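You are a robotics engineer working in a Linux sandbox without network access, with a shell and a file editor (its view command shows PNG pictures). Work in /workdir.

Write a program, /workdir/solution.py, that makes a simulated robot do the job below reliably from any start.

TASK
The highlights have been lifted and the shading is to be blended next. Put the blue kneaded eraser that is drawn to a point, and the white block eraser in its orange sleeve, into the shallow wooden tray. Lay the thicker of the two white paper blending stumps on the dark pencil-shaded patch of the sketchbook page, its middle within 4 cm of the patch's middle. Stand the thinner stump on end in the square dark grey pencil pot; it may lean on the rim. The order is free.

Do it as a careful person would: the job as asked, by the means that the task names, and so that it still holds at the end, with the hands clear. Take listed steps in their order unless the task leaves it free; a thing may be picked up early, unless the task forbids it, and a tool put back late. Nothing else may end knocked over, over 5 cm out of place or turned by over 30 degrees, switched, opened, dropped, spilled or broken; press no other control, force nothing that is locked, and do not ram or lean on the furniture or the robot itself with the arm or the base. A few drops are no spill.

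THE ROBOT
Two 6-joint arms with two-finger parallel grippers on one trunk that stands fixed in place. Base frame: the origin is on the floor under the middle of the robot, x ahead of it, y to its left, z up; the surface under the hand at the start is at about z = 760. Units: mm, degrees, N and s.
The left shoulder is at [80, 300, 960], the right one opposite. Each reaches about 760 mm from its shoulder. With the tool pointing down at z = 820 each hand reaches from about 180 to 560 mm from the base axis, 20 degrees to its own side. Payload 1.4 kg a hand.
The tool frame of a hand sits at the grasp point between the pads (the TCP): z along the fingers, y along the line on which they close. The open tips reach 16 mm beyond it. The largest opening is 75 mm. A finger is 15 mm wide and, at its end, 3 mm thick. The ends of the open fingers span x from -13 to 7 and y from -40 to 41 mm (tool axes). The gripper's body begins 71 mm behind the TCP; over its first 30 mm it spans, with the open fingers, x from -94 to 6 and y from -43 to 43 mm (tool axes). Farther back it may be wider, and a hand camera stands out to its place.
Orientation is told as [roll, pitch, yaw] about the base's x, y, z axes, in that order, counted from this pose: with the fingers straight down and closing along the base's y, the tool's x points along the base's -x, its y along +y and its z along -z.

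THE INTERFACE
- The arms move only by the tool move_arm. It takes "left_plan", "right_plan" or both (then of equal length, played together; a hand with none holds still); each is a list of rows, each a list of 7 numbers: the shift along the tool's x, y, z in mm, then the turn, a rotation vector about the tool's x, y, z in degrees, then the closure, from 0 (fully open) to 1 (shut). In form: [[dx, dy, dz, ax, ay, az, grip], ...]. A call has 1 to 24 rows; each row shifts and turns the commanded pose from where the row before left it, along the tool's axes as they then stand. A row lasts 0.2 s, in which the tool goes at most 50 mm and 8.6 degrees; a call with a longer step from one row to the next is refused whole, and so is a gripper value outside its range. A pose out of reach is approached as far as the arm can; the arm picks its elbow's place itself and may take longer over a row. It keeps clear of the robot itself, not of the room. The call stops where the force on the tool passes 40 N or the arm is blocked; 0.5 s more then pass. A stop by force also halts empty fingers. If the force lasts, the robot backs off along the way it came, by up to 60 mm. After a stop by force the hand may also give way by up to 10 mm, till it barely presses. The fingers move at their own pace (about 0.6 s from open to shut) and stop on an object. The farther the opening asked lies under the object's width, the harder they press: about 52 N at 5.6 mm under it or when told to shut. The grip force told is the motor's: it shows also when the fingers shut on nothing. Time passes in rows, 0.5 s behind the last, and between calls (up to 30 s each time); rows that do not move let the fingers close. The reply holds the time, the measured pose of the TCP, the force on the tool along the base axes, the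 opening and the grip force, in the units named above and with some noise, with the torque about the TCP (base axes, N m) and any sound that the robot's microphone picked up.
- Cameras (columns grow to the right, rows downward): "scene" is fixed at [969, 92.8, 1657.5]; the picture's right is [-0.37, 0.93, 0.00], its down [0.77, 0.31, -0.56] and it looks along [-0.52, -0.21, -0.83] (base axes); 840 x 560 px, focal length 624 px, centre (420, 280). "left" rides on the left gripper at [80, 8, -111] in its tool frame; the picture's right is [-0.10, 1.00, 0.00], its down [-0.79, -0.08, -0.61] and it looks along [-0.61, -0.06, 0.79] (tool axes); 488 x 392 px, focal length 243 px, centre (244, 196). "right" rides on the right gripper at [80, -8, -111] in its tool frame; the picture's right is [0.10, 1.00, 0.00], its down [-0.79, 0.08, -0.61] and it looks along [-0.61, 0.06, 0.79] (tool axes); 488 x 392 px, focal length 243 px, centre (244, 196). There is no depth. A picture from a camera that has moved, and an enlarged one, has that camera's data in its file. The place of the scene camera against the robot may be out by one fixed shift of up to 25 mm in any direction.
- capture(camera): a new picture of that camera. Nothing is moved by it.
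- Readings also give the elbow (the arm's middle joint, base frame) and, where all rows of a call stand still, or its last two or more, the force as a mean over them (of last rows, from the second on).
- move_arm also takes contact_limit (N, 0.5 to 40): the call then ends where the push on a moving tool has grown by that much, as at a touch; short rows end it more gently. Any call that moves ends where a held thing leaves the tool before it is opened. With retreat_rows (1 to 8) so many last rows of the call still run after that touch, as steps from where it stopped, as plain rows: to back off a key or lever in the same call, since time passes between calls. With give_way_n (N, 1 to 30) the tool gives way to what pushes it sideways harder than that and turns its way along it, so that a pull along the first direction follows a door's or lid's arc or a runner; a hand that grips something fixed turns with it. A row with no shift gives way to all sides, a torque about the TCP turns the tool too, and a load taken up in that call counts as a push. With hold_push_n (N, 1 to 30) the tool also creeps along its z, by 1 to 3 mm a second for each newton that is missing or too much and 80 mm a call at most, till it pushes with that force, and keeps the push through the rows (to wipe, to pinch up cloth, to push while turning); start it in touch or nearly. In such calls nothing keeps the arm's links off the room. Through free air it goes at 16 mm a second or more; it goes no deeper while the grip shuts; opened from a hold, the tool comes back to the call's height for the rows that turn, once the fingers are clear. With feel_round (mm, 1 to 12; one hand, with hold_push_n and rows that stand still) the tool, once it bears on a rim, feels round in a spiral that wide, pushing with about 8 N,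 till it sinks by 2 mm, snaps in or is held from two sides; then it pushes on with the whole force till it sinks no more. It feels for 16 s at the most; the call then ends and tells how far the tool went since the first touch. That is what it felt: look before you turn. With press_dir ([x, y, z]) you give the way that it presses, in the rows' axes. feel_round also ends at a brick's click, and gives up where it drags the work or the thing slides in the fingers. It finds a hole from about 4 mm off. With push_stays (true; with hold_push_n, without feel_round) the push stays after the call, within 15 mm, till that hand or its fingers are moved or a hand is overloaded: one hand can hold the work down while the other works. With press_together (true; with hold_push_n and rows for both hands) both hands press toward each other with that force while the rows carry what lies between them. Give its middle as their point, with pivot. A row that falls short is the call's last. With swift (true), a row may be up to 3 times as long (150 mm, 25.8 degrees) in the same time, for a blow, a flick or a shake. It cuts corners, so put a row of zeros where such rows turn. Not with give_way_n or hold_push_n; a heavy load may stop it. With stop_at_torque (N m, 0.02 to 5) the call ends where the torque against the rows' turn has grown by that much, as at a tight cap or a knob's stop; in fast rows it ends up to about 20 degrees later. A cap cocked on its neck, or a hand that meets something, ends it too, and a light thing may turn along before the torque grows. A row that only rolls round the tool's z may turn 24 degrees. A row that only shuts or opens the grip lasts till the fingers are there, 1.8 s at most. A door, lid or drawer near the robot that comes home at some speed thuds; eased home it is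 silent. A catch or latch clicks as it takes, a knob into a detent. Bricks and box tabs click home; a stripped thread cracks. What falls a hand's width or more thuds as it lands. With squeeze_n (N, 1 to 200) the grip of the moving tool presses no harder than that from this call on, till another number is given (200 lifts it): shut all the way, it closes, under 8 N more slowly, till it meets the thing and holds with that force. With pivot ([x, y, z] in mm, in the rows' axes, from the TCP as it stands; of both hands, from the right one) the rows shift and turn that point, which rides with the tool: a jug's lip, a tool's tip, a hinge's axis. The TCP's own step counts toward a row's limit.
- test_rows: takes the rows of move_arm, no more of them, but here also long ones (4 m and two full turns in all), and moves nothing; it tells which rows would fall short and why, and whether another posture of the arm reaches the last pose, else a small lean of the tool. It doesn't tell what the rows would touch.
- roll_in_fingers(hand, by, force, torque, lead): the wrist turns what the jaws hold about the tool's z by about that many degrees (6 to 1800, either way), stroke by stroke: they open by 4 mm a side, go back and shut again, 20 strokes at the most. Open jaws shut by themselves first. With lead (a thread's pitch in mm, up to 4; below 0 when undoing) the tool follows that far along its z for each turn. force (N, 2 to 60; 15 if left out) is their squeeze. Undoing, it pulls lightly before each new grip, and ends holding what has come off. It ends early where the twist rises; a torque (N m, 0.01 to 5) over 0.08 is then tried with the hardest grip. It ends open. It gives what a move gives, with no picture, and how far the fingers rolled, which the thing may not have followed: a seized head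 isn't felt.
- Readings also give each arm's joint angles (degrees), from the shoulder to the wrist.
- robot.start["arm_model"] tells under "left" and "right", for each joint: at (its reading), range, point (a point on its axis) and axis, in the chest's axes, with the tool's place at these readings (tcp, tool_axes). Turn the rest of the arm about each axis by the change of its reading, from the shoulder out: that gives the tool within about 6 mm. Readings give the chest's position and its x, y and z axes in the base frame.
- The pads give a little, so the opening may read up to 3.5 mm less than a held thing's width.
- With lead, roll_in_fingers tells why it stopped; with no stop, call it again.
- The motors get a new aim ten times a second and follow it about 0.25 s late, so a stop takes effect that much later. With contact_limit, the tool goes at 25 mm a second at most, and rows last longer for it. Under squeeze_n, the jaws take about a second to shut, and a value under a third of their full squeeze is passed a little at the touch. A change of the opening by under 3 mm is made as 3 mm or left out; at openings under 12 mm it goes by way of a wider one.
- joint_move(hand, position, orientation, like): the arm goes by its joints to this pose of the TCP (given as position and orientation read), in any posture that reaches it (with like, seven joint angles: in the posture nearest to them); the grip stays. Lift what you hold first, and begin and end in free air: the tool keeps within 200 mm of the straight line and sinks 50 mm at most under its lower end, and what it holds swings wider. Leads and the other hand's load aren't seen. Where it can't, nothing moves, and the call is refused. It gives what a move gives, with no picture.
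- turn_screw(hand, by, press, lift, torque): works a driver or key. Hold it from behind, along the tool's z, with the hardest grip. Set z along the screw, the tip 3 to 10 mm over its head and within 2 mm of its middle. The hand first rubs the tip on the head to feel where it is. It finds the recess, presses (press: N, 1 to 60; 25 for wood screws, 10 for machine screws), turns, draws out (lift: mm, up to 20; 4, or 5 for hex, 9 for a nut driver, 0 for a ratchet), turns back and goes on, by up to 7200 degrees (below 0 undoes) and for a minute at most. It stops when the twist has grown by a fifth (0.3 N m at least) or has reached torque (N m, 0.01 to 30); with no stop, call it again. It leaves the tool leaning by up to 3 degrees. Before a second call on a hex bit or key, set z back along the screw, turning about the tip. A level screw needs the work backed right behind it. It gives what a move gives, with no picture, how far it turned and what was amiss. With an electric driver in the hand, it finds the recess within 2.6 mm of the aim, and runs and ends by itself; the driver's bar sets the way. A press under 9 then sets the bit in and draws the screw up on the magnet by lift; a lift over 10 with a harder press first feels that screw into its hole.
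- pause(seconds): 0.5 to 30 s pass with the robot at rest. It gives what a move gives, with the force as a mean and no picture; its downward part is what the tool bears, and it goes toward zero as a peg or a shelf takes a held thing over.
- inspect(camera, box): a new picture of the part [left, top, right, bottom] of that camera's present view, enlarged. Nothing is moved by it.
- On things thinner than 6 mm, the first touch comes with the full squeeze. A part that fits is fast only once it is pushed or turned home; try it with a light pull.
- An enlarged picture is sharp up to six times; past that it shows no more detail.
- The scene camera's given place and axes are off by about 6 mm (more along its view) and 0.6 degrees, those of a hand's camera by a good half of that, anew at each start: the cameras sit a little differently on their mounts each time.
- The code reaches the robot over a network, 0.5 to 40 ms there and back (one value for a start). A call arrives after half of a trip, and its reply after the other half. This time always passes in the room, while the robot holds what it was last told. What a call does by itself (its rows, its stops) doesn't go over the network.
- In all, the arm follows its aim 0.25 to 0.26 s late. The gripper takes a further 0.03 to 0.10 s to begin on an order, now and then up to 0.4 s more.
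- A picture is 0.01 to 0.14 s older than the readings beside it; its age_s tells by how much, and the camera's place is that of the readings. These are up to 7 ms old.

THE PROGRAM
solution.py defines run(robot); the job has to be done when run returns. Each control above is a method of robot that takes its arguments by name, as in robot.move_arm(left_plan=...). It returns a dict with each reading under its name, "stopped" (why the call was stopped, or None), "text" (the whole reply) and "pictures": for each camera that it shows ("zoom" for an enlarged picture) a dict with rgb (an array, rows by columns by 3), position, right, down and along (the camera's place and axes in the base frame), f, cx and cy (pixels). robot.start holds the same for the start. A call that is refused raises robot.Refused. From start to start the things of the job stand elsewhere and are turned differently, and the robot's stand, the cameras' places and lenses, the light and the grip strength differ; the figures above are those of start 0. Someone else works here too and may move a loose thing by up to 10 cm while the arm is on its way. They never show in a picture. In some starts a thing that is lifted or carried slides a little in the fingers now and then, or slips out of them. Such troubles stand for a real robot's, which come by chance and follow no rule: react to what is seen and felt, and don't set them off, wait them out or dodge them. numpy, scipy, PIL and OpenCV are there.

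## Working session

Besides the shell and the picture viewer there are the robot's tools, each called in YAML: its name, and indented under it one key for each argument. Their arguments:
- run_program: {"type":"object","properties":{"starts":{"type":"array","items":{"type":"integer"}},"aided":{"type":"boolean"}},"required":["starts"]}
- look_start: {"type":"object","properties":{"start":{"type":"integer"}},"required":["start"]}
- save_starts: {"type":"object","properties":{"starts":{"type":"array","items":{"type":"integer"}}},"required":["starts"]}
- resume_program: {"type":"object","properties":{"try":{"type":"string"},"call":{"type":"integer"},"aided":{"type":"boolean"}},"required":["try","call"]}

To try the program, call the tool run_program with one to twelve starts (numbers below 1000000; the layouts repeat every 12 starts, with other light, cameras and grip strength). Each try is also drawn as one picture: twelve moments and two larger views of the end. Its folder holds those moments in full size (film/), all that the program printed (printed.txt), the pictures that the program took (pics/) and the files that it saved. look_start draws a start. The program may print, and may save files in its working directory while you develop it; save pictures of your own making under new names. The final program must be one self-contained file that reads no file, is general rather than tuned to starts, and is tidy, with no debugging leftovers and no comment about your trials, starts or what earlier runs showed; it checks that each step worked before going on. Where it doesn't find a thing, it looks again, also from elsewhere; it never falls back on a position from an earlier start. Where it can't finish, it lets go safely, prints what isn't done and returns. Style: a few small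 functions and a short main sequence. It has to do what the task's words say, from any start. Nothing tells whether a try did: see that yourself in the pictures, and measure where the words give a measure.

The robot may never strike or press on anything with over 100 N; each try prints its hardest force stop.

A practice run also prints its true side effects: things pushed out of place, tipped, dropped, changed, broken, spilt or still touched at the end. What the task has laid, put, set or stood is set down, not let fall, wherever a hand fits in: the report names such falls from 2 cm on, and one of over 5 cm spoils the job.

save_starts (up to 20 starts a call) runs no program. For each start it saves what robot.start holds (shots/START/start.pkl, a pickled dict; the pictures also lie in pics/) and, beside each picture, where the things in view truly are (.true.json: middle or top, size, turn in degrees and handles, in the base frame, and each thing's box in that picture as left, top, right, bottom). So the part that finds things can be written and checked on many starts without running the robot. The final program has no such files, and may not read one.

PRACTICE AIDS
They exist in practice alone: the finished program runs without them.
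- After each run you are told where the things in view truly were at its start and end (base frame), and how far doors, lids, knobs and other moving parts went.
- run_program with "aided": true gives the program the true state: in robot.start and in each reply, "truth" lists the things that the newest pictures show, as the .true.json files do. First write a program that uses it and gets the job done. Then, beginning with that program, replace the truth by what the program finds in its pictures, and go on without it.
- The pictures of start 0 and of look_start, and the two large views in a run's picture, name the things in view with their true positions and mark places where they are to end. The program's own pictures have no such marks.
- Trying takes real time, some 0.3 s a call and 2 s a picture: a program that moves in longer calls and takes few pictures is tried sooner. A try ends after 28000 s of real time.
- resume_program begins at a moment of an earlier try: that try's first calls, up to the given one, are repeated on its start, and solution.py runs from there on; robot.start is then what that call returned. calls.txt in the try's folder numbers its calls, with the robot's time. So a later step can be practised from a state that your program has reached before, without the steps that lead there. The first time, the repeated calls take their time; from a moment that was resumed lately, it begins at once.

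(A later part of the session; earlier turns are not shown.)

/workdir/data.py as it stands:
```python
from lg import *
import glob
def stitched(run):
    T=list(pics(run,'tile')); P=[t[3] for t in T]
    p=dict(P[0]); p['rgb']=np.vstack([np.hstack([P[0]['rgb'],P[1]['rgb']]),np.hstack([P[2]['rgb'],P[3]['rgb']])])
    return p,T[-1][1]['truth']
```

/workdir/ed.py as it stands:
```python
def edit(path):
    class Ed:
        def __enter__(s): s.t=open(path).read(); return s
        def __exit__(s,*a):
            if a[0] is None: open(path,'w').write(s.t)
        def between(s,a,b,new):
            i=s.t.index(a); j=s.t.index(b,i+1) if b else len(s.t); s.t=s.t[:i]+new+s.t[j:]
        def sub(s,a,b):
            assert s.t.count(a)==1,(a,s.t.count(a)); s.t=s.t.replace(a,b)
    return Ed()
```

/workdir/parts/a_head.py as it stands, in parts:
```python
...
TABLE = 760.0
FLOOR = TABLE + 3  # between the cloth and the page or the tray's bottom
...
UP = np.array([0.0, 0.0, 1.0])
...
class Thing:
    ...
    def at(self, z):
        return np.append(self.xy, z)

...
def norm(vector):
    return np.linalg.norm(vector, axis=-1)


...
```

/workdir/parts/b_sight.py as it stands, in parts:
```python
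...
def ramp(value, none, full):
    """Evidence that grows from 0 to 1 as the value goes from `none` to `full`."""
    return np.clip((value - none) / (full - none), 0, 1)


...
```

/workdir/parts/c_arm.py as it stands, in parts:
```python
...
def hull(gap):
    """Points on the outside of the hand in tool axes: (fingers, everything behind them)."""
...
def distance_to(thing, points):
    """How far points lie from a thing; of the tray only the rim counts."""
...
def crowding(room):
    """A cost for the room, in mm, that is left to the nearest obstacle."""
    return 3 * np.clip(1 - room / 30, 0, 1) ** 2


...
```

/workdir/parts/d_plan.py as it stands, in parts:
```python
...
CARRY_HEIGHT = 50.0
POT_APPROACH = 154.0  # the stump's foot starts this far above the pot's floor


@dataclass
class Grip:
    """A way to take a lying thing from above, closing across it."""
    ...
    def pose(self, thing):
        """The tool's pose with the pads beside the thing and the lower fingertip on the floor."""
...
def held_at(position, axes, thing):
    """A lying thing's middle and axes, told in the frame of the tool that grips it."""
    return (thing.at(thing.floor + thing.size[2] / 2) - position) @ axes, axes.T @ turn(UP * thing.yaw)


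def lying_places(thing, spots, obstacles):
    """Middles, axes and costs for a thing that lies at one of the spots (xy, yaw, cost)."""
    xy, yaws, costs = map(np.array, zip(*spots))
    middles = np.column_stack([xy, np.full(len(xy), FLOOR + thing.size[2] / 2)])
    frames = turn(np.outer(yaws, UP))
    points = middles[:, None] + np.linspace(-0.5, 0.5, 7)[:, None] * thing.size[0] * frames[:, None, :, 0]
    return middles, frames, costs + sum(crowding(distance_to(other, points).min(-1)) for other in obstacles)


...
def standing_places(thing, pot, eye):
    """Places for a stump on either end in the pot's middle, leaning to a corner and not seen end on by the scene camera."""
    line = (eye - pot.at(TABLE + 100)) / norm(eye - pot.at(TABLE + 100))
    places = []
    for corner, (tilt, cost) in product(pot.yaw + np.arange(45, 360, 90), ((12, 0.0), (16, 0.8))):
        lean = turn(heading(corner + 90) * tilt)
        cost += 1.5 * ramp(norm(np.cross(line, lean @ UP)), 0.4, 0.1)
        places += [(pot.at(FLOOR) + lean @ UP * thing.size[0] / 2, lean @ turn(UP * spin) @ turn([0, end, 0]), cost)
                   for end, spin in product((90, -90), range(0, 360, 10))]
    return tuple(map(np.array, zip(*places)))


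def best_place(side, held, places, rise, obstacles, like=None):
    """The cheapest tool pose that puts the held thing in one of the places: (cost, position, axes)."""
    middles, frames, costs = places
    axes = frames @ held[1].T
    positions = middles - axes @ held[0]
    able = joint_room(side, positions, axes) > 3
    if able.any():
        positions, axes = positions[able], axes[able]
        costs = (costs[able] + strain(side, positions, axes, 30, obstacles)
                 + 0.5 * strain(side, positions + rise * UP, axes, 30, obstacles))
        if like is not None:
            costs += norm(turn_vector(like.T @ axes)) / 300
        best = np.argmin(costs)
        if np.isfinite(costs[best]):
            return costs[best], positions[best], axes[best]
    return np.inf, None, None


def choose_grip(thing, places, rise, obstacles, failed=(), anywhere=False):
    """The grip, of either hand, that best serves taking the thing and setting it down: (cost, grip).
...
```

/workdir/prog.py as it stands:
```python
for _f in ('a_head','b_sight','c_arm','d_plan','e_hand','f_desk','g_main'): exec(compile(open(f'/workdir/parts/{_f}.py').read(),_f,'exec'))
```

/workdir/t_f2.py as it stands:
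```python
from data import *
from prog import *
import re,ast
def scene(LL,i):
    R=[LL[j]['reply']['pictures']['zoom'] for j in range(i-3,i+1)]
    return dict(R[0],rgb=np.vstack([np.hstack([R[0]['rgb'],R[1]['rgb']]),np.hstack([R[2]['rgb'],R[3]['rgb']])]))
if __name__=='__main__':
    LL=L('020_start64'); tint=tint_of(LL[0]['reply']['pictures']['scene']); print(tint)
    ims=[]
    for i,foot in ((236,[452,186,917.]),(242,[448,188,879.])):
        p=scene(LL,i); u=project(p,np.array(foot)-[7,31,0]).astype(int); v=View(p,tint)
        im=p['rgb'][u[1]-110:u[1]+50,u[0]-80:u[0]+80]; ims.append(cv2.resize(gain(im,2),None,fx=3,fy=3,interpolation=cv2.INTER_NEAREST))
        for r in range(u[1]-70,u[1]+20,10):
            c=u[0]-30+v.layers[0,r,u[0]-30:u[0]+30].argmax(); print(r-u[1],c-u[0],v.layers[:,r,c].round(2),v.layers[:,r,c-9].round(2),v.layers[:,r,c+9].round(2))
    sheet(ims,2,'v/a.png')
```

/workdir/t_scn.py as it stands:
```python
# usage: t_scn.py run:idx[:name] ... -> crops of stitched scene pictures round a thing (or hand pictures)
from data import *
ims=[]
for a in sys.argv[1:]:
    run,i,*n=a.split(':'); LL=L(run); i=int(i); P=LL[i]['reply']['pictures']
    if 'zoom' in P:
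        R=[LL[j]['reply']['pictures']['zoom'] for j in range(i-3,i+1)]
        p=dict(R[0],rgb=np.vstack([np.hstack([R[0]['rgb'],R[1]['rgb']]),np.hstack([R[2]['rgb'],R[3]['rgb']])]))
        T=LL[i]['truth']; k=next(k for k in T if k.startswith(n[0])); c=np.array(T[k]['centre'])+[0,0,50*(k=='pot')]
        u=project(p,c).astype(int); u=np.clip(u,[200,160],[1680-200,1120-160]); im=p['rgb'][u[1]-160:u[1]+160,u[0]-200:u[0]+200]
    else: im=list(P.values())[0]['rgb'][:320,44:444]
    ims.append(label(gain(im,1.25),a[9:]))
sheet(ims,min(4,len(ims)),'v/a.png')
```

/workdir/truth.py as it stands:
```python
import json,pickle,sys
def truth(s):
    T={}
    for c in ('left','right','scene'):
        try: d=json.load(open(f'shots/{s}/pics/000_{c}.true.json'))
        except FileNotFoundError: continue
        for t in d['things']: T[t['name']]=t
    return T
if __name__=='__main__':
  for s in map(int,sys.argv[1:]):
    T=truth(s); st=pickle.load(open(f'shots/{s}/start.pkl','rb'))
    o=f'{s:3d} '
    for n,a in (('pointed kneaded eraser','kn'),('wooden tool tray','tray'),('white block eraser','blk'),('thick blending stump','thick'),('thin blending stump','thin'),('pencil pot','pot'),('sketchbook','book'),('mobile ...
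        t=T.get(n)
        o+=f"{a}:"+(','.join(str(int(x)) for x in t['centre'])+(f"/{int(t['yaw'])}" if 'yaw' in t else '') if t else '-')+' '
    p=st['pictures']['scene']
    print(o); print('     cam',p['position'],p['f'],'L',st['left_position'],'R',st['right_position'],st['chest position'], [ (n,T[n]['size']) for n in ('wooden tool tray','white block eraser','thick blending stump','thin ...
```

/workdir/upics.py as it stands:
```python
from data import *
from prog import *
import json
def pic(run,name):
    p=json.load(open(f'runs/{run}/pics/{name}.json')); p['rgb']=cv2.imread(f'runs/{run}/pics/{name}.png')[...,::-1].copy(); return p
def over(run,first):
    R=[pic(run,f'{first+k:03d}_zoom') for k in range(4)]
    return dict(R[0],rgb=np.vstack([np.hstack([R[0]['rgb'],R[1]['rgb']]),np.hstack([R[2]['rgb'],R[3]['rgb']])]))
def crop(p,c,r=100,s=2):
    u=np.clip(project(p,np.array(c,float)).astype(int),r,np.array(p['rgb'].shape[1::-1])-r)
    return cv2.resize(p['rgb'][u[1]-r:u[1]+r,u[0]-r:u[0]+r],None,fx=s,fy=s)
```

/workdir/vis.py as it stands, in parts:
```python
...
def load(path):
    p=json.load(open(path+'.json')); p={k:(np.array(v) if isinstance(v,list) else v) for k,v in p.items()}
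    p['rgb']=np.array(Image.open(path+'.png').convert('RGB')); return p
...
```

View /workdir/v/a.png

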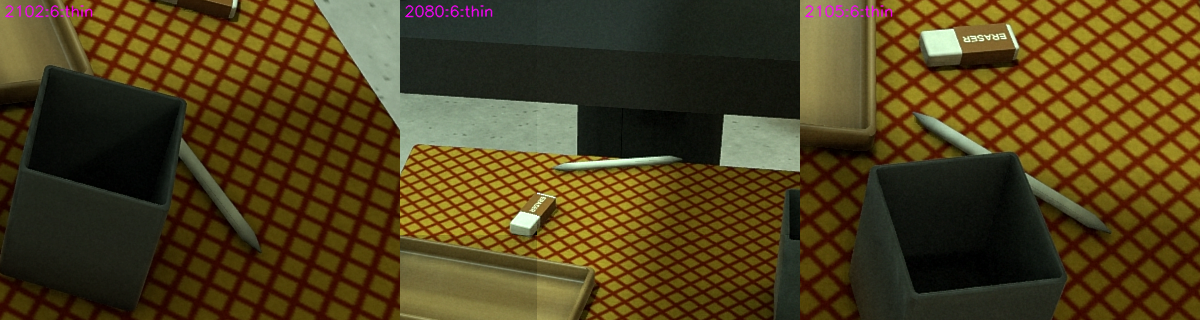

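run_program:
  starts: [2018,2113,2114,2125,2126]
  aided: true

```text
start 2018: the program ran to its end; ended at 315 s after 212 calls; force stops 0; side effects: none; picture: runs/036_start2018/film.png
truly, at the start (base frame, mm): pointed kneaded eraser middle [334.0, -195.0, 772.0]; wooden tool tray middle [361.0, 20.0, 769.0], turned 177.0 degrees; white block eraser middle [393.0, 166.0, 766.0], turned -122.0 degrees; thick blending stump middle [410.0, -320.0, 771.0], turned -180.0 degrees; sketchbook middle [449.0, -314.0, 763.0], turned 179.0 degrees; thin blending stump middle [525.0, 109.0, 764.0], turned 10.0 degrees; pencil pot middle [557.0, 22.0, 809.0], turned -121.0 degrees; phone volume key middle [427.0, -238.0, 771.0], slid to -0.0 (shut 0.0, open 1.0); phone power key middle [427.0, -210.0, 771.0], slid to -0.0 (shut 0.0, open 1.0); thin paper sheet middle [505.0, -310.0, 765.0], its own corners [[659.0, -104.0, 764.0], [382.0, -85.0, 765.0], [351.0, -522.0, 765.0], [630.0, -514.0, 765.0]], 100% lying open; mobile phone middle [466.0, -199.0, 771.0], turned 179.0 degrees; plain wooden pencil middle [674.0, -439.0, 763.0], turned 85.0 degrees; white eraser chip middle [702.0, -166.0, 762.0], turned -180.0 degrees; round kneaded eraser middle [729.0, -396.0, 769.0]; clear wrapper middle [733.0, -402.0, 761.0], its own corners [[752.0, -386.0, 760.0], [714.0, -377.0, 760.0], [715.0, -419.0, 761.0], [756.0, -423.0, 762.0]], 100% lying open; keyed ear cup middle [771.0, -222.0, 800.0], turned to 0.0 degrees (shut 0.0, open 95.0)
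truly, at the end (base frame, mm): pointed kneaded eraser middle [314.0, 28.0, 771.0]; wooden tool tray middle [361.0, 20.0, 769.0], turned 177.0 degrees; white block eraser middle [397.0, 5.0, 770.0], turned -172.0 degrees; thick blending stump middle [335.0, -207.0, 771.0], turned -101.0 degrees; sketchbook middle [449.0, -314.0, 763.0], turned 179.0 degrees; thin blending stump middle [528.0, 25.0, 822.0], turned 64.0 degrees; pencil pot middle [555.0, 24.0, 809.0], turned -119.0 degrees; sketchbook cover middle [432.0, -744.0, 763.0], turned to -0.0 degrees (shut 180.0, open 0.0)
truly, parts that move: phone volume key slides from 0 (shut) to 1 (open) mm: -0 at the start, -0 to -0 on the way, -0 at the end; phone power key slides from 0 (shut) to 1 (open) mm: -0 at the start, -0 to -0 on the way, -0 at the end; keyed ear cup turns from 0 (shut) to 95 (open) degrees: 0 at the start, 0 to 0 on the way, 0 at the end; sketchbook cover turns from 180 (shut) to 0 (open) degrees: 0 at the start, 0 to 0 on the way, -0 at the end; plain ear cup turns from 0 (shut) to 95 (open) degrees: 0 at the start, 0 to 0 on the way, 0 at the end; headphones power key slides from 0 (shut) to 1 (open) mm: -0 at the start, -0 to -0 on the way, -0 at the end
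The kneaded eraser is at the tray.
The block eraser is at the tray.
The thick stump is at the patch.
The thin stump is at the pot.

start 2113: the program ran to its end; ended at 288 s after 207 calls; force stops 0; side effects: none; picture: runs/036_start2113/film.png
truly, at the start (base frame, mm): pointed kneaded eraser middle [384.0, -195.0, 772.0]; wooden tool tray middle [387.0, 6.0, 769.0], turned -160.0 degrees; white block eraser middle [440.0, 185.0, 766.0], turned -153.0 degrees; thick blending stump middle [460.0, -320.0, 771.0], turned -180.0 degrees; sketchbook middle [499.0, -314.0, 763.0], turned 179.0 degrees; thin blending stump middle [420.0, 240.0, 764.0], turned 8.0 degrees; pencil pot middle [584.0, 50.0, 809.0], turned 125.0 degrees; phone volume key middle [477.0, -238.0, 771.0], slid to -0.0 (shut 0.0, open 1.0); mobile phone middle [516.0, -199.0, 771.0], turned 179.0 degrees; thin paper sheet middle [555.0, -310.0, 765.0], its own corners [[709.0, -104.0, 764.0], [432.0, -85.0, 765.0], [401.0, -522.0, 765.0], [680.0, -514.0, 765.0]], 100% lying open; pencil shaving middle [315.0, -473.0, 761.0], turned -180.0 degrees; plain wooden pencil middle [724.0, -439.0, 763.0], turned 85.0 degrees; round kneaded eraser middle [779.0, -396.0, 769.0]; clear wrapper middle [783.0, -402.0, 761.0], its own corners [[802.0, -386.0, 760.0], [764.0, -377.0, 760.0], [765.0, -419.0, 761.0], [806.0, -423.0, 762.0]], 100% lying open; yellow pencil middle [680.0, -598.0, 764.0], turned -108.0 degrees; dark green pencil middle [701.0, -585.0, 764.0], turned -102.0 degrees
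truly, at the end (base frame, mm): pointed kneaded eraser middle [349.0, -1.0, 771.0]; wooden tool tray middle [387.0, 6.0, 769.0], turned -160.0 degrees; white block eraser middle [419.0, 29.0, 770.0], turned -144.0 degrees; thick blending stump middle [382.0, -212.0, 771.0], turned -99.0 degrees; sketchbook middle [499.0, -314.0, 763.0], turned 179.0 degrees; thin blending stump middle [622.0, 44.0, 828.0], turned -10.0 degrees; pencil pot middle [584.0, 50.0, 809.0], turned 125.0 degrees; pencil shaving middle [315.0, -473.0, 761.0], turned -180.0 degrees; sketchbook cover middle [482.0, -744.0, 763.0], turned to -0.0 degrees (shut 180.0, open 0.0)
truly, parts that move: phone volume key slides from 0 (shut) to 1 (open) mm: -0 at the start, -0 to -0 on the way, -0 at the end; sketchbook cover turns from 180 (shut) to 0 (open) degrees: 0 at the start, 0 to 0 on the way, -0 at the end; plain ear cup turns from 0 (shut) to 95 (open) degrees: 0 at the start, 0 to 0 on the way, 0 at the end; keyed ear cup turns from 0 (shut) to 95 (open) degrees: 0 at the start, 0 to 0 on the way, 0 at the end; phone power key slides from 0 (shut) to 1 (open) mm: -0 at the start, -0 to -0 on the way, -0 at the end
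The kneaded eraser is at the tray.
The block eraser is at the tray.
The thick stump is at the patch.
The thin stump is at the pot.

start 2114: the program ran to its end; ended at 317 s after 216 calls; force stops 0; side effects: none; picture: runs/036_start2114/film.png
truly, at the start (base frame, mm): pointed kneaded eraser middle [334.0, -195.0, 772.0]; wooden tool tray middle [361.0, 20.0, 769.0], turned 177.0 degrees; white block eraser middle [393.0, 166.0, 766.0], turned -122.0 degrees; thick blending stump middle [410.0, -320.0, 771.0], turned -180.0 degrees; sketchbook middle [449.0, -314.0, 763.0], turned 179.0 degrees; thin blending stump middle [525.0, 109.0, 764.0], turned 10.0 degrees; pencil pot middle [557.0, 22.0, 809.0], turned -121.0 degrees; phone volume key middle [427.0, -238.0, 771.0], slid to -0.0 (shut 0.0, open 1.0); phone power key middle [427.0, -210.0, 771.0], slid to -0.0 (shut 0.0, open 1.0); thin paper sheet middle [505.0, -310.0, 765.0], its own corners [[659.0, -104.0, 764.0], [382.0, -85.0, 765.0], [351.0, -522.0, 765.0], [630.0, -514.0, 765.0]], 100% lying open; mobile phone middle [466.0, -199.0, 771.0], turned 179.0 degrees; plain wooden pencil middle [674.0, -439.0, 763.0], turned 85.0 degrees; round kneaded eraser middle [729.0, -396.0, 769.0]; clear wrapper middle [733.0, -402.0, 761.0], its own corners [[752.0, -386.0, 760.0], [714.0, -377.0, 760.0], [715.0, -419.0, 761.0], [756.0, -423.0, 762.0]], 100% lying open; headphones power key middle [761.0, -202.0, 831.0], slid to -0.0 (shut 0.0, open 1.0); keyed ear cup middle [771.0, -222.0, 800.0], turned to 0.0 degrees (shut 0.0, open 95.0)
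truly, at the end (base frame, mm): pointed kneaded eraser middle [327.0, 28.0, 771.0]; wooden tool tray middle [361.0, 20.0, 769.0], turned 177.0 degrees; white block eraser middle [392.0, 21.0, 770.0], turned -153.0 degrees; thick blending stump middle [335.0, -213.0, 771.0], turned -98.0 degrees; sketchbook middle [449.0, -314.0, 763.0], turned 179.0 degrees; thin blending stump middle [523.0, 12.0, 827.0], turned 11.0 degrees; pencil pot middle [558.0, 21.0, 809.0], turned -121.0 degrees; sketchbook cover middle [432.0, -744.0, 763.0], turned to -0.0 degrees (shut 180.0, open 0.0)
truly, parts that move: phone volume key slides from 0 (shut) to 1 (open) mm: -0 at the start, -0 to -0 on the way, -0 at the end; phone power key slides from 0 (shut) to 1 (open) mm: -0 at the start, -0 to -0 on the way, -0 at the end; headphones power key slides from 0 (shut) to 1 (open) mm: -0 at the start, -0 to -0 on the way, -0 at the end; keyed ear cup turns from 0 (shut) to 95 (open) degrees: 0 at the start, 0 to 0 on the way, 0 at the end; sketchbook cover turns from 180 (shut) to 0 (open) degrees: 0 at the start, 0 to 0 on the way, -0 at the end; plain ear cup turns from 0 (shut) to 95 (open) degrees: 0 at the start, 0 to 0 on the way, 0 at the end
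The kneaded eraser is at the tray.
The block eraser is at the tray.
The thick stump is at the patch.
The thin stump is at the pot.

start 2125: the program ran to its end; ended at 301 s after 215 calls; force stops 0; side effects: none; picture: runs/036_start2125/film.png
truly, at the start (base frame, mm): pointed kneaded eraser middle [384.0, -195.0, 772.0]; wooden tool tray middle [387.0, 6.0, 769.0], turned -160.0 degrees; white block eraser middle [440.0, 185.0, 766.0], turned -153.0 degrees; thick blending stump middle [460.0, -320.0, 771.0], turned -180.0 degrees; sketchbook middle [499.0, -314.0, 763.0], turned 179.0 degrees; thin blending stump middle [420.0, 240.0, 764.0], turned 8.0 degrees; pencil pot middle [584.0, 50.0, 809.0], turned 125.0 degrees; phone volume key middle [477.0, -238.0, 771.0], slid to -0.0 (shut 0.0, open 1.0); mobile phone middle [516.0, -199.0, 771.0], turned 179.0 degrees; thin paper sheet middle [555.0, -310.0, 765.0], its own corners [[709.0, -104.0, 764.0], [432.0, -85.0, 765.0], [401.0, -522.0, 765.0], [680.0, -514.0, 765.0]], 100% lying open; pencil shaving middle [315.0, -473.0, 761.0], turned -180.0 degrees; plain wooden pencil middle [724.0, -439.0, 763.0], turned 85.0 degrees; white eraser chip middle [752.0, -166.0, 762.0], turned -180.0 degrees; round kneaded eraser middle [779.0, -396.0, 769.0]; clear wrapper middle [783.0, -402.0, 761.0], its own corners [[802.0, -386.0, 760.0], [764.0, -377.0, 760.0], [765.0, -419.0, 761.0], [806.0, -423.0, 762.0]], 100% lying open; yellow pencil middle [680.0, -598.0, 764.0], turned -108.0 degrees
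truly, at the end (base frame, mm): pointed kneaded eraser middle [352.0, -2.0, 771.0]; wooden tool tray middle [386.0, 7.0, 769.0], turned -160.0 degrees; white block eraser middle [418.0, 24.0, 770.0], turned -146.0 degrees; thick blending stump middle [386.0, -210.0, 771.0], turned -96.0 degrees; sketchbook middle [499.0, -314.0, 763.0], turned 179.0 degrees; thin blending stump middle [577.0, 8.0, 826.0], turned -112.0 degrees; pencil pot middle [582.0, 44.0, 809.0], turned 125.0 degrees; pencil shaving middle [315.0, -473.0, 761.0], turned -180.0 degrees; sketchbook cover middle [482.0, -744.0, 763.0], turned to -0.0 degrees (shut 180.0, open 0.0)
truly, parts that move: phone volume key slides from 0 (shut) to 1 (open) mm: -0 at the start, -0 to -0 on the way, -0 at the end; sketchbook cover turns from 180 (shut) to 0 (open) degrees: 0 at the start, 0 to 0 on the way, -0 at the end; plain ear cup turns from 0 (shut) to 95 (open) degrees: 0 at the start, 0 to 0 on the way, 0 at the end; keyed ear cup turns from 0 (shut) to 95 (open) degrees: 0 at the start, 0 to 0 on the way, 0 at the end; phone power key slides from 0 (shut) to 1 (open) mm: -0 at the start, -0 to -0 on the way, -0 at the end; headphones power key slides from 0 (shut) to 1 (open) mm: -0 at the start, -0 to -0 on the way, -0 at the end
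The kneaded eraser is at the tray.
The block eraser is at the tray.
The thick stump is at the patch.
The thin stump is at the pot.

start 2126: the program ran to its end; ended at 299 s after 206 calls; force stops 0; side effects: none; picture: runs/036_start2126/film.png
truly, at the start (base frame, mm): pointed kneaded eraser middle [334.0, -195.0, 772.0]; wooden tool tray middle [361.0, 20.0, 769.0], turned 177.0 degrees; white block eraser middle [393.0, 166.0, 766.0], turned -122.0 degrees; thick blending stump middle [410.0, -320.0, 771.0], turned -180.0 degrees; sketchbook middle [449.0, -314.0, 763.0], turned 179.0 degrees; thin blending stump middle [525.0, 109.0, 764.0], turned 10.0 degrees; pencil pot middle [557.0, 22.0, 809.0], turned -121.0 degrees; phone volume key middle [427.0, -238.0, 771.0], slid to -0.0 (shut 0.0, open 1.0); phone power key middle [427.0, -210.0, 771.0], slid to -0.0 (shut 0.0, open 1.0); thin paper sheet middle [505.0, -310.0, 765.0], its own corners [[659.0, -104.0, 764.0], [382.0, -85.0, 765.0], [351.0, -522.0, 765.0], [630.0, -514.0, 765.0]], 100% lying open; mobile phone middle [466.0, -199.0, 771.0], turned 179.0 degrees; plain wooden pencil middle [674.0, -439.0, 763.0], turned 85.0 degrees; round kneaded eraser middle [729.0, -396.0, 769.0]; clear wrapper middle [733.0, -402.0, 761.0], its own corners [[752.0, -386.0, 760.0], [714.0, -377.0, 760.0], [715.0, -419.0, 761.0], [756.0, -423.0, 762.0]], 100% lying open; keyed ear cup middle [771.0, -222.0, 800.0], turned to 0.0 degrees (shut 0.0, open 95.0); yellow pencil middle [630.0, -598.0, 764.0], turned -108.0 degrees
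truly, at the end (base frame, mm): pointed kneaded eraser middle [321.0, 26.0, 771.0]; wooden tool tray middle [361.0, 20.0, 769.0], turned 177.0 degrees; white block eraser middle [398.0, 21.0, 770.0], turned -147.0 degrees; thick blending stump middle [333.0, -209.0, 771.0], turned -102.0 degrees; sketchbook middle [449.0, -314.0, 763.0], turned 179.0 degrees; thin blending stump middle [529.0, 19.0, 823.0], turned 31.0 degrees; pencil pot middle [558.0, 21.0, 809.0], turned -121.0 degrees; sketchbook cover middle [432.0, -744.0, 763.0], turned to -0.0 degrees (shut 180.0, open 0.0)
truly, parts that move: phone volume key slides from 0 (shut) to 1 (open) mm: -0 at the start, -0 to -0 on the way, -0 at the end; phone power key slides from 0 (shut) to 1 (open) mm: -0 at the start, -0 to -0 on the way, -0 at the end; keyed ear cup turns from 0 (shut) to 95 (open) degrees: 0 at the start, 0 to 0 on the way, 0 at the end; sketchbook cover turns from 180 (shut) to 0 (open) degrees: 0 at the start, 0 to 0 on the way, -0 at the end; plain ear cup turns from 0 (shut) to 95 (open) degrees: 0 at the start, 0 to 0 on the way, 0 at the end; headphones power key slides from 0 (shut) to 1 (open) mm: -0 at the start, -0 to -0 on the way, -0 at the end
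The kneaded eraser is at the tray.
The block eraser is at the tray.
The thick stump is at the patch.
The thin stump is at the pot.
```

```bash
cd /workdir; cat t_rel3.py | head -40; for s in 2018 2126 2114; do sed -n '/plan thin/,$p' runs/036_start$s/dbg.txt | grep -v "survey" | cut -c1-170; done
```

```text
from data import *
from prog import *
def foot(T):
    a=heading(T['yaw'])*np.cos(np.radians(T['tilt']))+UP*np.sin(np.radians(T['tilt']))
    return np.array(T['centre'])-65*a*np.sign(a[2]), a*np.sign(a[2])
for r in sys.argv[1:]:
    LL=L(r); print(r)
    I=[i for i,e in enumerate(LL) if '/stand' in '/'+e['tag'] and 'hover' not in e['tag']]
    side=next('left' if 'left_plan' in LL[i]['args'] else 'right' for i in I if LL[i]['call']=='move_arm')
    P0=LL[I[0]]['truth']['pot']; last=None
    for i in [I[0]-1]+I:
        e=LL[i]; key=e['tag'].split('stand/')[-1].split('/follow')[0].split(':')[0].split('/reach')[0]
        nxt=LL[i+1]['tag'].split('stand/')[-1].split('/follow')[0].split(':')[0].split('/reach')[0]
        if key==nxt: continue
        T=e['truth']['thin stump']; P=e['truth']['pot']; R=e['reply']
        if 'tilt' not in T or side+'_position' not in R: continue
        f,a=foot(T); H=np.array(R[side+'_position'])
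        print(' ',i,key[:24].ljust(24),'foot',(f-[*P0['centre'][:2],763]).round(),'lean',(a[:2]*57).round(),'hand',(H-[*P0['centre'][:2],763]).round(),'foot-hand',(f-H).round(),'pot',np.subtract(P['centre'],P0['centre']))
149 plan thin stump left -42 180 30 -6 
152  recog thin  1.00 (7,-16,1) 8.0
156  sight pick thin  1.00 (-4,-17,1)
159  sight pick thin  1.00 (-4,-16,2)
162  sight pick thin  1.00 (-3,-13,3)
170  touch [-1.  1. -2.] 33.0
173  gap 6.7
179  sight sight_pot pot 0.61 (-15,-8,2)
179  foot None [560.  40. 915.] {'centre': [548.0, 44.0, 973.0], 'yaw': 38.0, 'tilt': 82, 'foot_top_z': [908.0, 1038.0]}
185  sight sight_pot pot 0.65 (-14,-9,1)
185  foot None [557.  38. 877.] {'centre': [547.0, 44.0, 934.0], 'yaw': 38.0, 'tilt': 82, 'foot_top_z': [869.0, 998.0]}
194  touch [ 0. -1.  5.] 6.7
202  touch [ 1. -1. -0.] 6.7
212 end kneaded eraser [47. -6.] 771.0 None
212 end block eraser [-37.  13.] 770.0 [764.0, 777.0]
212 end thick stump [335.0, -207.0, 771.0] 771.0 [763.0, 779.0]
212 end thin stump [ 12. -24.] 822.0 [762.0, 881.0]
141 plan thin stump left -42 180 30 -6 
144  recog thin  1.00 (15,-13,1) 8.0
148  sight pick thin  1.00 (7,-14,2)
151  sight pick thin  1.00 (8,-10,2)
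154  sight pick thin  1.00 (7,-8,3)
162  touch [ 2. -0. -1.] 33.1
165  gap 6.8
171  sight sight_pot pot 0.94 (-8,5,1)
171  foot None [567.  26. 920.] {'centre': [554.0, 29.0, 986.0], 'yaw': 36.0, 'tilt': 82, 'foot_top_z': [921.0, 1050.0]}
177  sight sight_pot pot 0.85 (-7,4,-1)
177  foot None [566.  27. 882.] {'centre': [554.0, 30.0, 947.0], 'yaw': 37.0, 'tilt': 82, 'foot_top_z': [882.0, 1011.0]}
188  touch [-1. -1.  7.] 6.8
196  touch [ 2.  1. -2.] 6.8
206 end kneaded eraser [40. -4.] 771.0 None
206 end block eraser [-37.  -3.] 770.0 [764.0, 777.0]
206 end thick stump [333.0, -209.0, 771.0] 771.0 [763.0, 779.0]
206 end thin stump [ 17. -24.] 823.0 [762.0, 884.0]
149 plan thin stump left -42 180 30 -6 
152  recog thin  1.00 (10,-14,1) 8.0
156  sight pick thin  1.00 (1,-16,1)
159  sight pick thin  1.00 (-0,-14,1)
162  sight pick thin  1.00 (-0,-11,1)
170  touch [-1.  1. -2.] 31.6
173  gap 6.5
179  sight sight_pot pot 0.94 (-7,4,1)
179  foot [ 7. 16. -6.] [565.  27. 918.] {'centre': [552.0, 32.0, 978.0], 'yaw': 33.0, 'tilt': 83, 'foot_top_z': [914.0, 1043.0]}
186  sight sight_pot pot 0.94 (-7,2,1)
186  foot [ 7. 22. -7.] [558.  11. 883.] {'centre': [547.0, 19.0, 943.0], 'yaw': 35.0, 'tilt': 83, 'foot_top_z': [878.0, 1008.0]}
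199  touch [ 1. -0.  1.] 6.5
206  touch [ 1.  0. -0.] 6.5
216 end kneaded eraser [34. -6.] 771.0 None
216 end block eraser [-31.  -3.] 770.0 [764.0, 777.0]
216 end thick stump [335.0, -213.0, 771.0] 771.0 [765.0, 777.0]
216 end thin stump [ 26. -25.] 827.0 [763.0, 891.0]
```

```bash
cd /workdir; python t_scn.py 036_start2018:179:pot 036_start2018:185:pot 036_start2126:171:pot 036_start2126:177:pot 036_start2114:179:pot 036_start2114:186:pot; grep -h " foot " runs/03[1-6]*/dbg.txt | grep -c None$; grep " foot None" runs/03[1-6]*/dbg.txt | cut -c1-50; grep -h " foot " runs/03[1-6]*/dbg.txt | wc -l
```

```text
12
runs/036_start2018/dbg.txt:179  foot None [560.  4
runs/036_start2018/dbg.txt:185  foot None [557.  3
runs/036_start2126/dbg.txt:171  foot None [567.  2
runs/036_start2126/dbg.txt:177  foot None [566.  2
56
```

View /workdir/v/a.png

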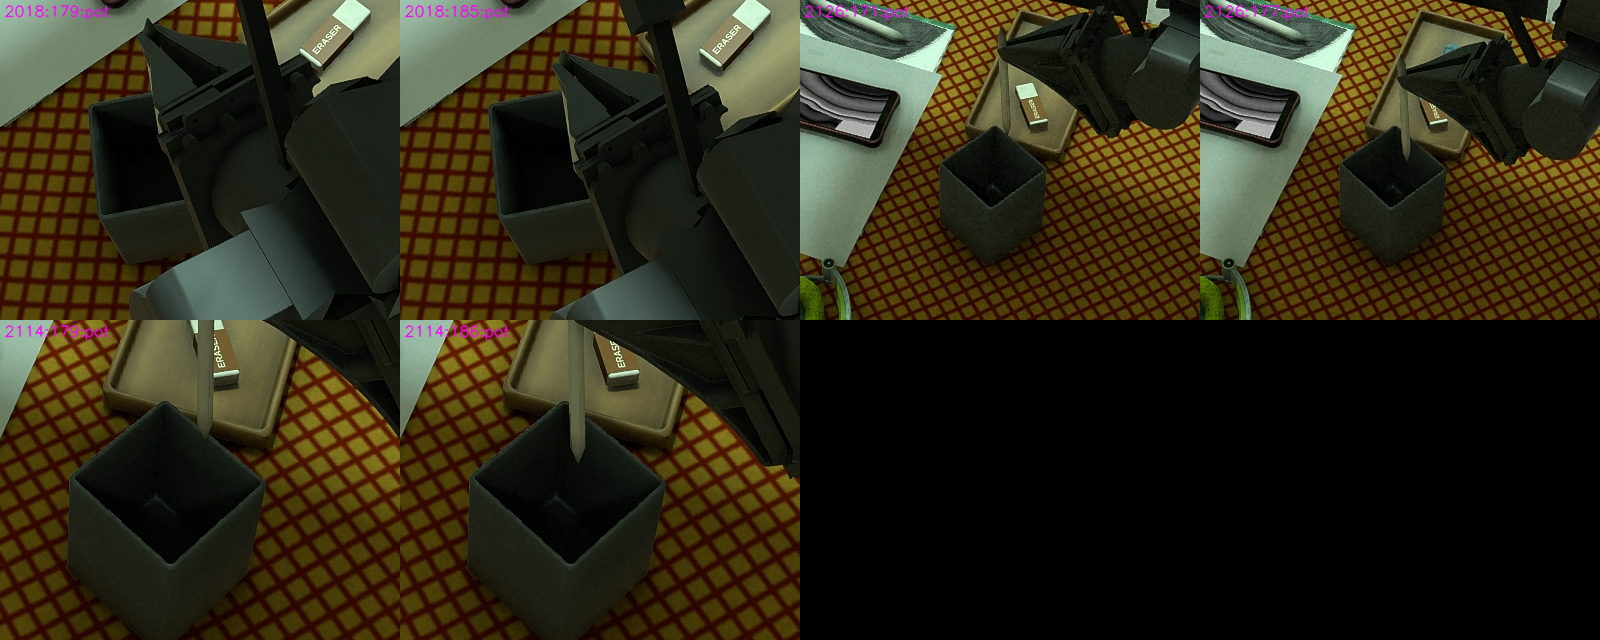

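```bash
cd /workdir; cp -r parts /tmp/parts_036; cat > /tmp/e.py <<'E'
from ed import edit
with edit('parts/d_plan.py') as e:
    e.sub('''POT_APPROACH = 154.0  # the stump's foot starts this far above the pot's floor
''','''POT_APPROACH = 154.0  # the stump's foot starts this far above the pot's floor

# Where a thing may be set down, and a line of sight (point, direction) that the hand is to leave free on its way there.
Places = namedtuple("Places", "middles frames costs sightline", defaults=[None])
''')
    e.sub('''    """Middles, axes and costs for a thing that lies at one of the spots (xy, yaw, cost)."""''','''    """Places for a thing that lies at one of the spots (xy, yaw, cost)."""''')
    e.sub('''    return middles, frames, costs + sum(crowding(distance_to(other, points).min(-1)) for other in obstacles)
''','''    return Places(middles, frames, costs + sum(crowding(distance_to(other, points).min(-1)) for other in obstacles))
''')
    e.sub('''    line = (eye - pot.at(TABLE + 100)) / norm(eye - pot.at(TABLE + 100))
    places = []
''','''    foot, places = pot.at(FLOOR + POT_APPROACH), []
    line = (eye - foot) / norm(eye - foot)
''')
    e.sub('''    return tuple(map(np.array, zip(*places)))
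''','''    return Places(*map(np.array, zip(*places)), (foot, line))
''')
    e.sub('''    middles, frames, costs = places
''','''    middles, frames, costs, sightline = places
''')
    e.sub('''        if like is not None:
''','''        if sightline:
            body = (positions + rise * UP - sightline[0])[:, None] + hull(30)[1] @ np.swapaxes(axes, -1, -2)
            costs += SIGHT * ramp(norm(np.cross(body, sightline[1])).min(-1), 45, 15)
        if like is not None:
''')
E
python -c "import sys; sys.path.insert(0,'.'); exec(open('/tmp/e.py').read())"; cat > t_line.py <<'E'
from upics import *
import os,prog
from truth import truth as shot_truth
NAMES={'thin stump':'thin blending stump','tray':'wooden tool tray','pot':'pencil pot'}
seen=set(); out=[]
for r in sorted(os.listdir('runs')):
    s=int(r.split('start')[1])
    if s in seen or s<2000 or s%2!=int(sys.argv[1]) or not os.path.exists(f'runs/{r}/pics/000_scene.json'): continue
    seen.add(s); T=shot_truth(s%12); th={a:Thing(a,np.array(T[b]['centre'][:2]),T[b]['yaw']) for a,b in NAMES.items()}
    eye=np.array(json.load(open(f'runs/{r}/pics/000_scene.json'))['position']); obs=[th['tray'],th['pot']]; t=th['thin stump']; o=[]
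    for w in (0,1.2):
        prog.SIGHT=w; P=standing_places(t,th['pot'],eye); c,g=choose_grip(t,P,POT_APPROACH,obs); relay=c>3.5
        if relay: c,g=choose_grip(t,P,POT_APPROACH,obs,anywhere=True)
        _,pos,ax=best_place(g.side,held_at(*g.pose(t),t),P,POT_APPROACH,obs)
        body=pos+POT_APPROACH*UP+hull(30)[1]@ax.T-P.sightline[0]
        o.append(f'{"R" if relay else " "}{c:4.1f} {g.side[0]}{g.shift:3d} {g.flip:3d} {g.lean:3d} {g.roll:3d} clear {norm(np.cross(body,P.sightline[1])).min():3.0f}')
    print(s%12,s,*(o if o[0][5:]!=o[1][5:] or o[0][0]!=o[1][0] else o[:1]),sep=' | ',flush=True)
E
(python t_line.py 0 > /tmp/o1 & python t_line.py 1 > /tmp/o2; wait); cat /tmp/o1 /tmp/o2 | sort -n | awk '{c=$0; if (NF>12 || $NF<45) print}' ; cat /tmp/o1 /tmp/o2 | wc -l
```

```text
1 | 2017 |   2.7 l 42 180   0   0 clear  33 |   2.8 l 42 180   0   0 clear  44
1 | 2125 |   2.7 l 42 180   0   0 clear  31 |   2.8 l 42 180   0   0 clear  44
2 | 2006 | R 2.5 l-42   0   0   0 clear  38 | R 2.5 l-42   0   0   0 clear 104
2 | 2018 | R 2.5 l-42   0   0   0 clear  10 | R 2.9 l-42   0 -18   0 clear 109
5 | 2009 |   3.1 l-42   0   0   0 clear   5 |   3.4 l-42   0   0   0 clear  49
7 | 2107 | R 2.5 l-42   0   0   0 clear  35 | R 2.6 l-42   0   0   0 clear  47
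9 | 2025 |   3.3 l-42   0   0   6 clear  34 |   3.4 l-42   0   0   6 clear  46
44
```

```bash
cd /workdir; sed -i 's/costs += SIGHT \* ramp/costs += 1.2 * ramp/' parts/d_plan.py; cat mk_foot.py t_f3.py
```

```text
from t_f2 import *
S=[]
for f in sorted(glob.glob('runs/01[0-9]*/dbg.txt')+glob.glob('runs/0[2-9]*/dbg.txt')):
    r=f.split('/')[1]
    lines=open(f).read().split('\n')
    if not any(' foot ' in l and 'centre' in l for l in lines): continue
    LL=L(r)
    if 'scene' not in LL[0]['reply'].get('pictures',{}): continue
    tint=tint_of(LL[0]['reply']['pictures']['scene'])
    for l in lines:
        m=re.match(r'(\d+)  foot (None|\[.*?\]) \[(.*?)\] (\{.*\})',l)
        if m and 'zoom' in LL[int(m[1])]['reply'].get('pictures',{}):
            i=int(m[1]); p=scene(LL,i); T=ast.literal_eval(m[4]); P=LL[i]['truth']['pot']; foot=np.array(m[3].split(),float)
            v=View(p,tint); pot=sight(v,Thing('pot',np.array(P['centre'][:2]),P['yaw'],floor=TABLE),60,0.6)
            if pot is None: print(r,i,'no pot'); continue
            p['position']=np.array(p['position'])+np.append(P['centre'][:2]-pot.xy,0)
            A=[s*heading(T['yaw'])*np.cos(np.radians(T['tilt']))+UP*np.sin(np.radians(T['tilt'])) for s in (1,-1)]
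            v=View(p,tint); u=v.pixels(foot[None])[0]; x0,y0=max(0,u[0]-200),max(0,u[1]-200)
            p=dict(p,rgb=p['rgb'][y0:y0+400,x0:x0+400].copy(),cx=p['cx']-x0,cy=p['cy']-y0,lay=v.layers[:,y0:y0+400,x0:x0+400].astype('f2'))
            S.append((r,i,p,tint,foot,np.array(T['centre']),A))
pickle.dump(S,open('foot.pkl','wb')); print(len(S))
from data import *
import prog; from prog import *
S=pickle.load(open('foot.pkl','rb'))
def ev(show=False):
    R=[]
    for r,i,p,tint,foot,c,A in S:
        v=View(p,tint); v.layers=p['lay'].astype('f4'); v.layers[:,[0,-1],:]=v.layers[:,:,[0,-1]]=np.nan
        a=min(A,key=lambda a:norm((c-65*a-foot)[:2])); e=prog.foot_error(v,foot,a)
        if e is None: R.append((np.nan,np.nan)); print(' none',r,i); continue
        line=(foot-v.origin)/norm(foot-v.origin); side=np.cross(line,UP); side/=norm(side); up=np.cross(side,line)
        d=min((np.array([(foot+e-(c-65*a))@up,(foot+e-(c-65*a))@side]) for a in A),key=norm); R.append(d)
        if norm(d)>8: print(' far',r,i,d.round())
    R=np.array(R); print(len(R),'median',np.nanmedian(R,0).round(1),'std',np.nanstd(R,0).round(1))
if __name__=='__main__': ev()
```

```bash
cd /workdir && cat build.sh && wc -l parts/*
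```

```text
cd /workdir; cat parts/{a_head,b_sight,c_arm,d_plan,e_hand,f_desk,g_main}.py > solution.py
[ -n "$1" ] && cat parts/x_dev.py >> solution.py
[ "$1" = fault ] && echo "P_MOVE,P_LATE,P_GOAL,P_SLIP=$2" >> solution.py && cat parts/x_fault.py >> solution.py
python -m py_compile solution.py; wc -l solution.py
   91 parts/a_head.py
  357 parts/b_sight.py
  107 parts/c_arm.py
  119 parts/d_plan.py
  158 parts/e_hand.py
  132 parts/f_desk.py
  199 parts/g_main.py
   20 parts/x_aided.py
    8 parts/x_collect.py
   60 parts/x_dev.py
   24 parts/x_fake.py
   28 parts/x_fault.py
   27 parts/x_touch.py
 1330 total
```

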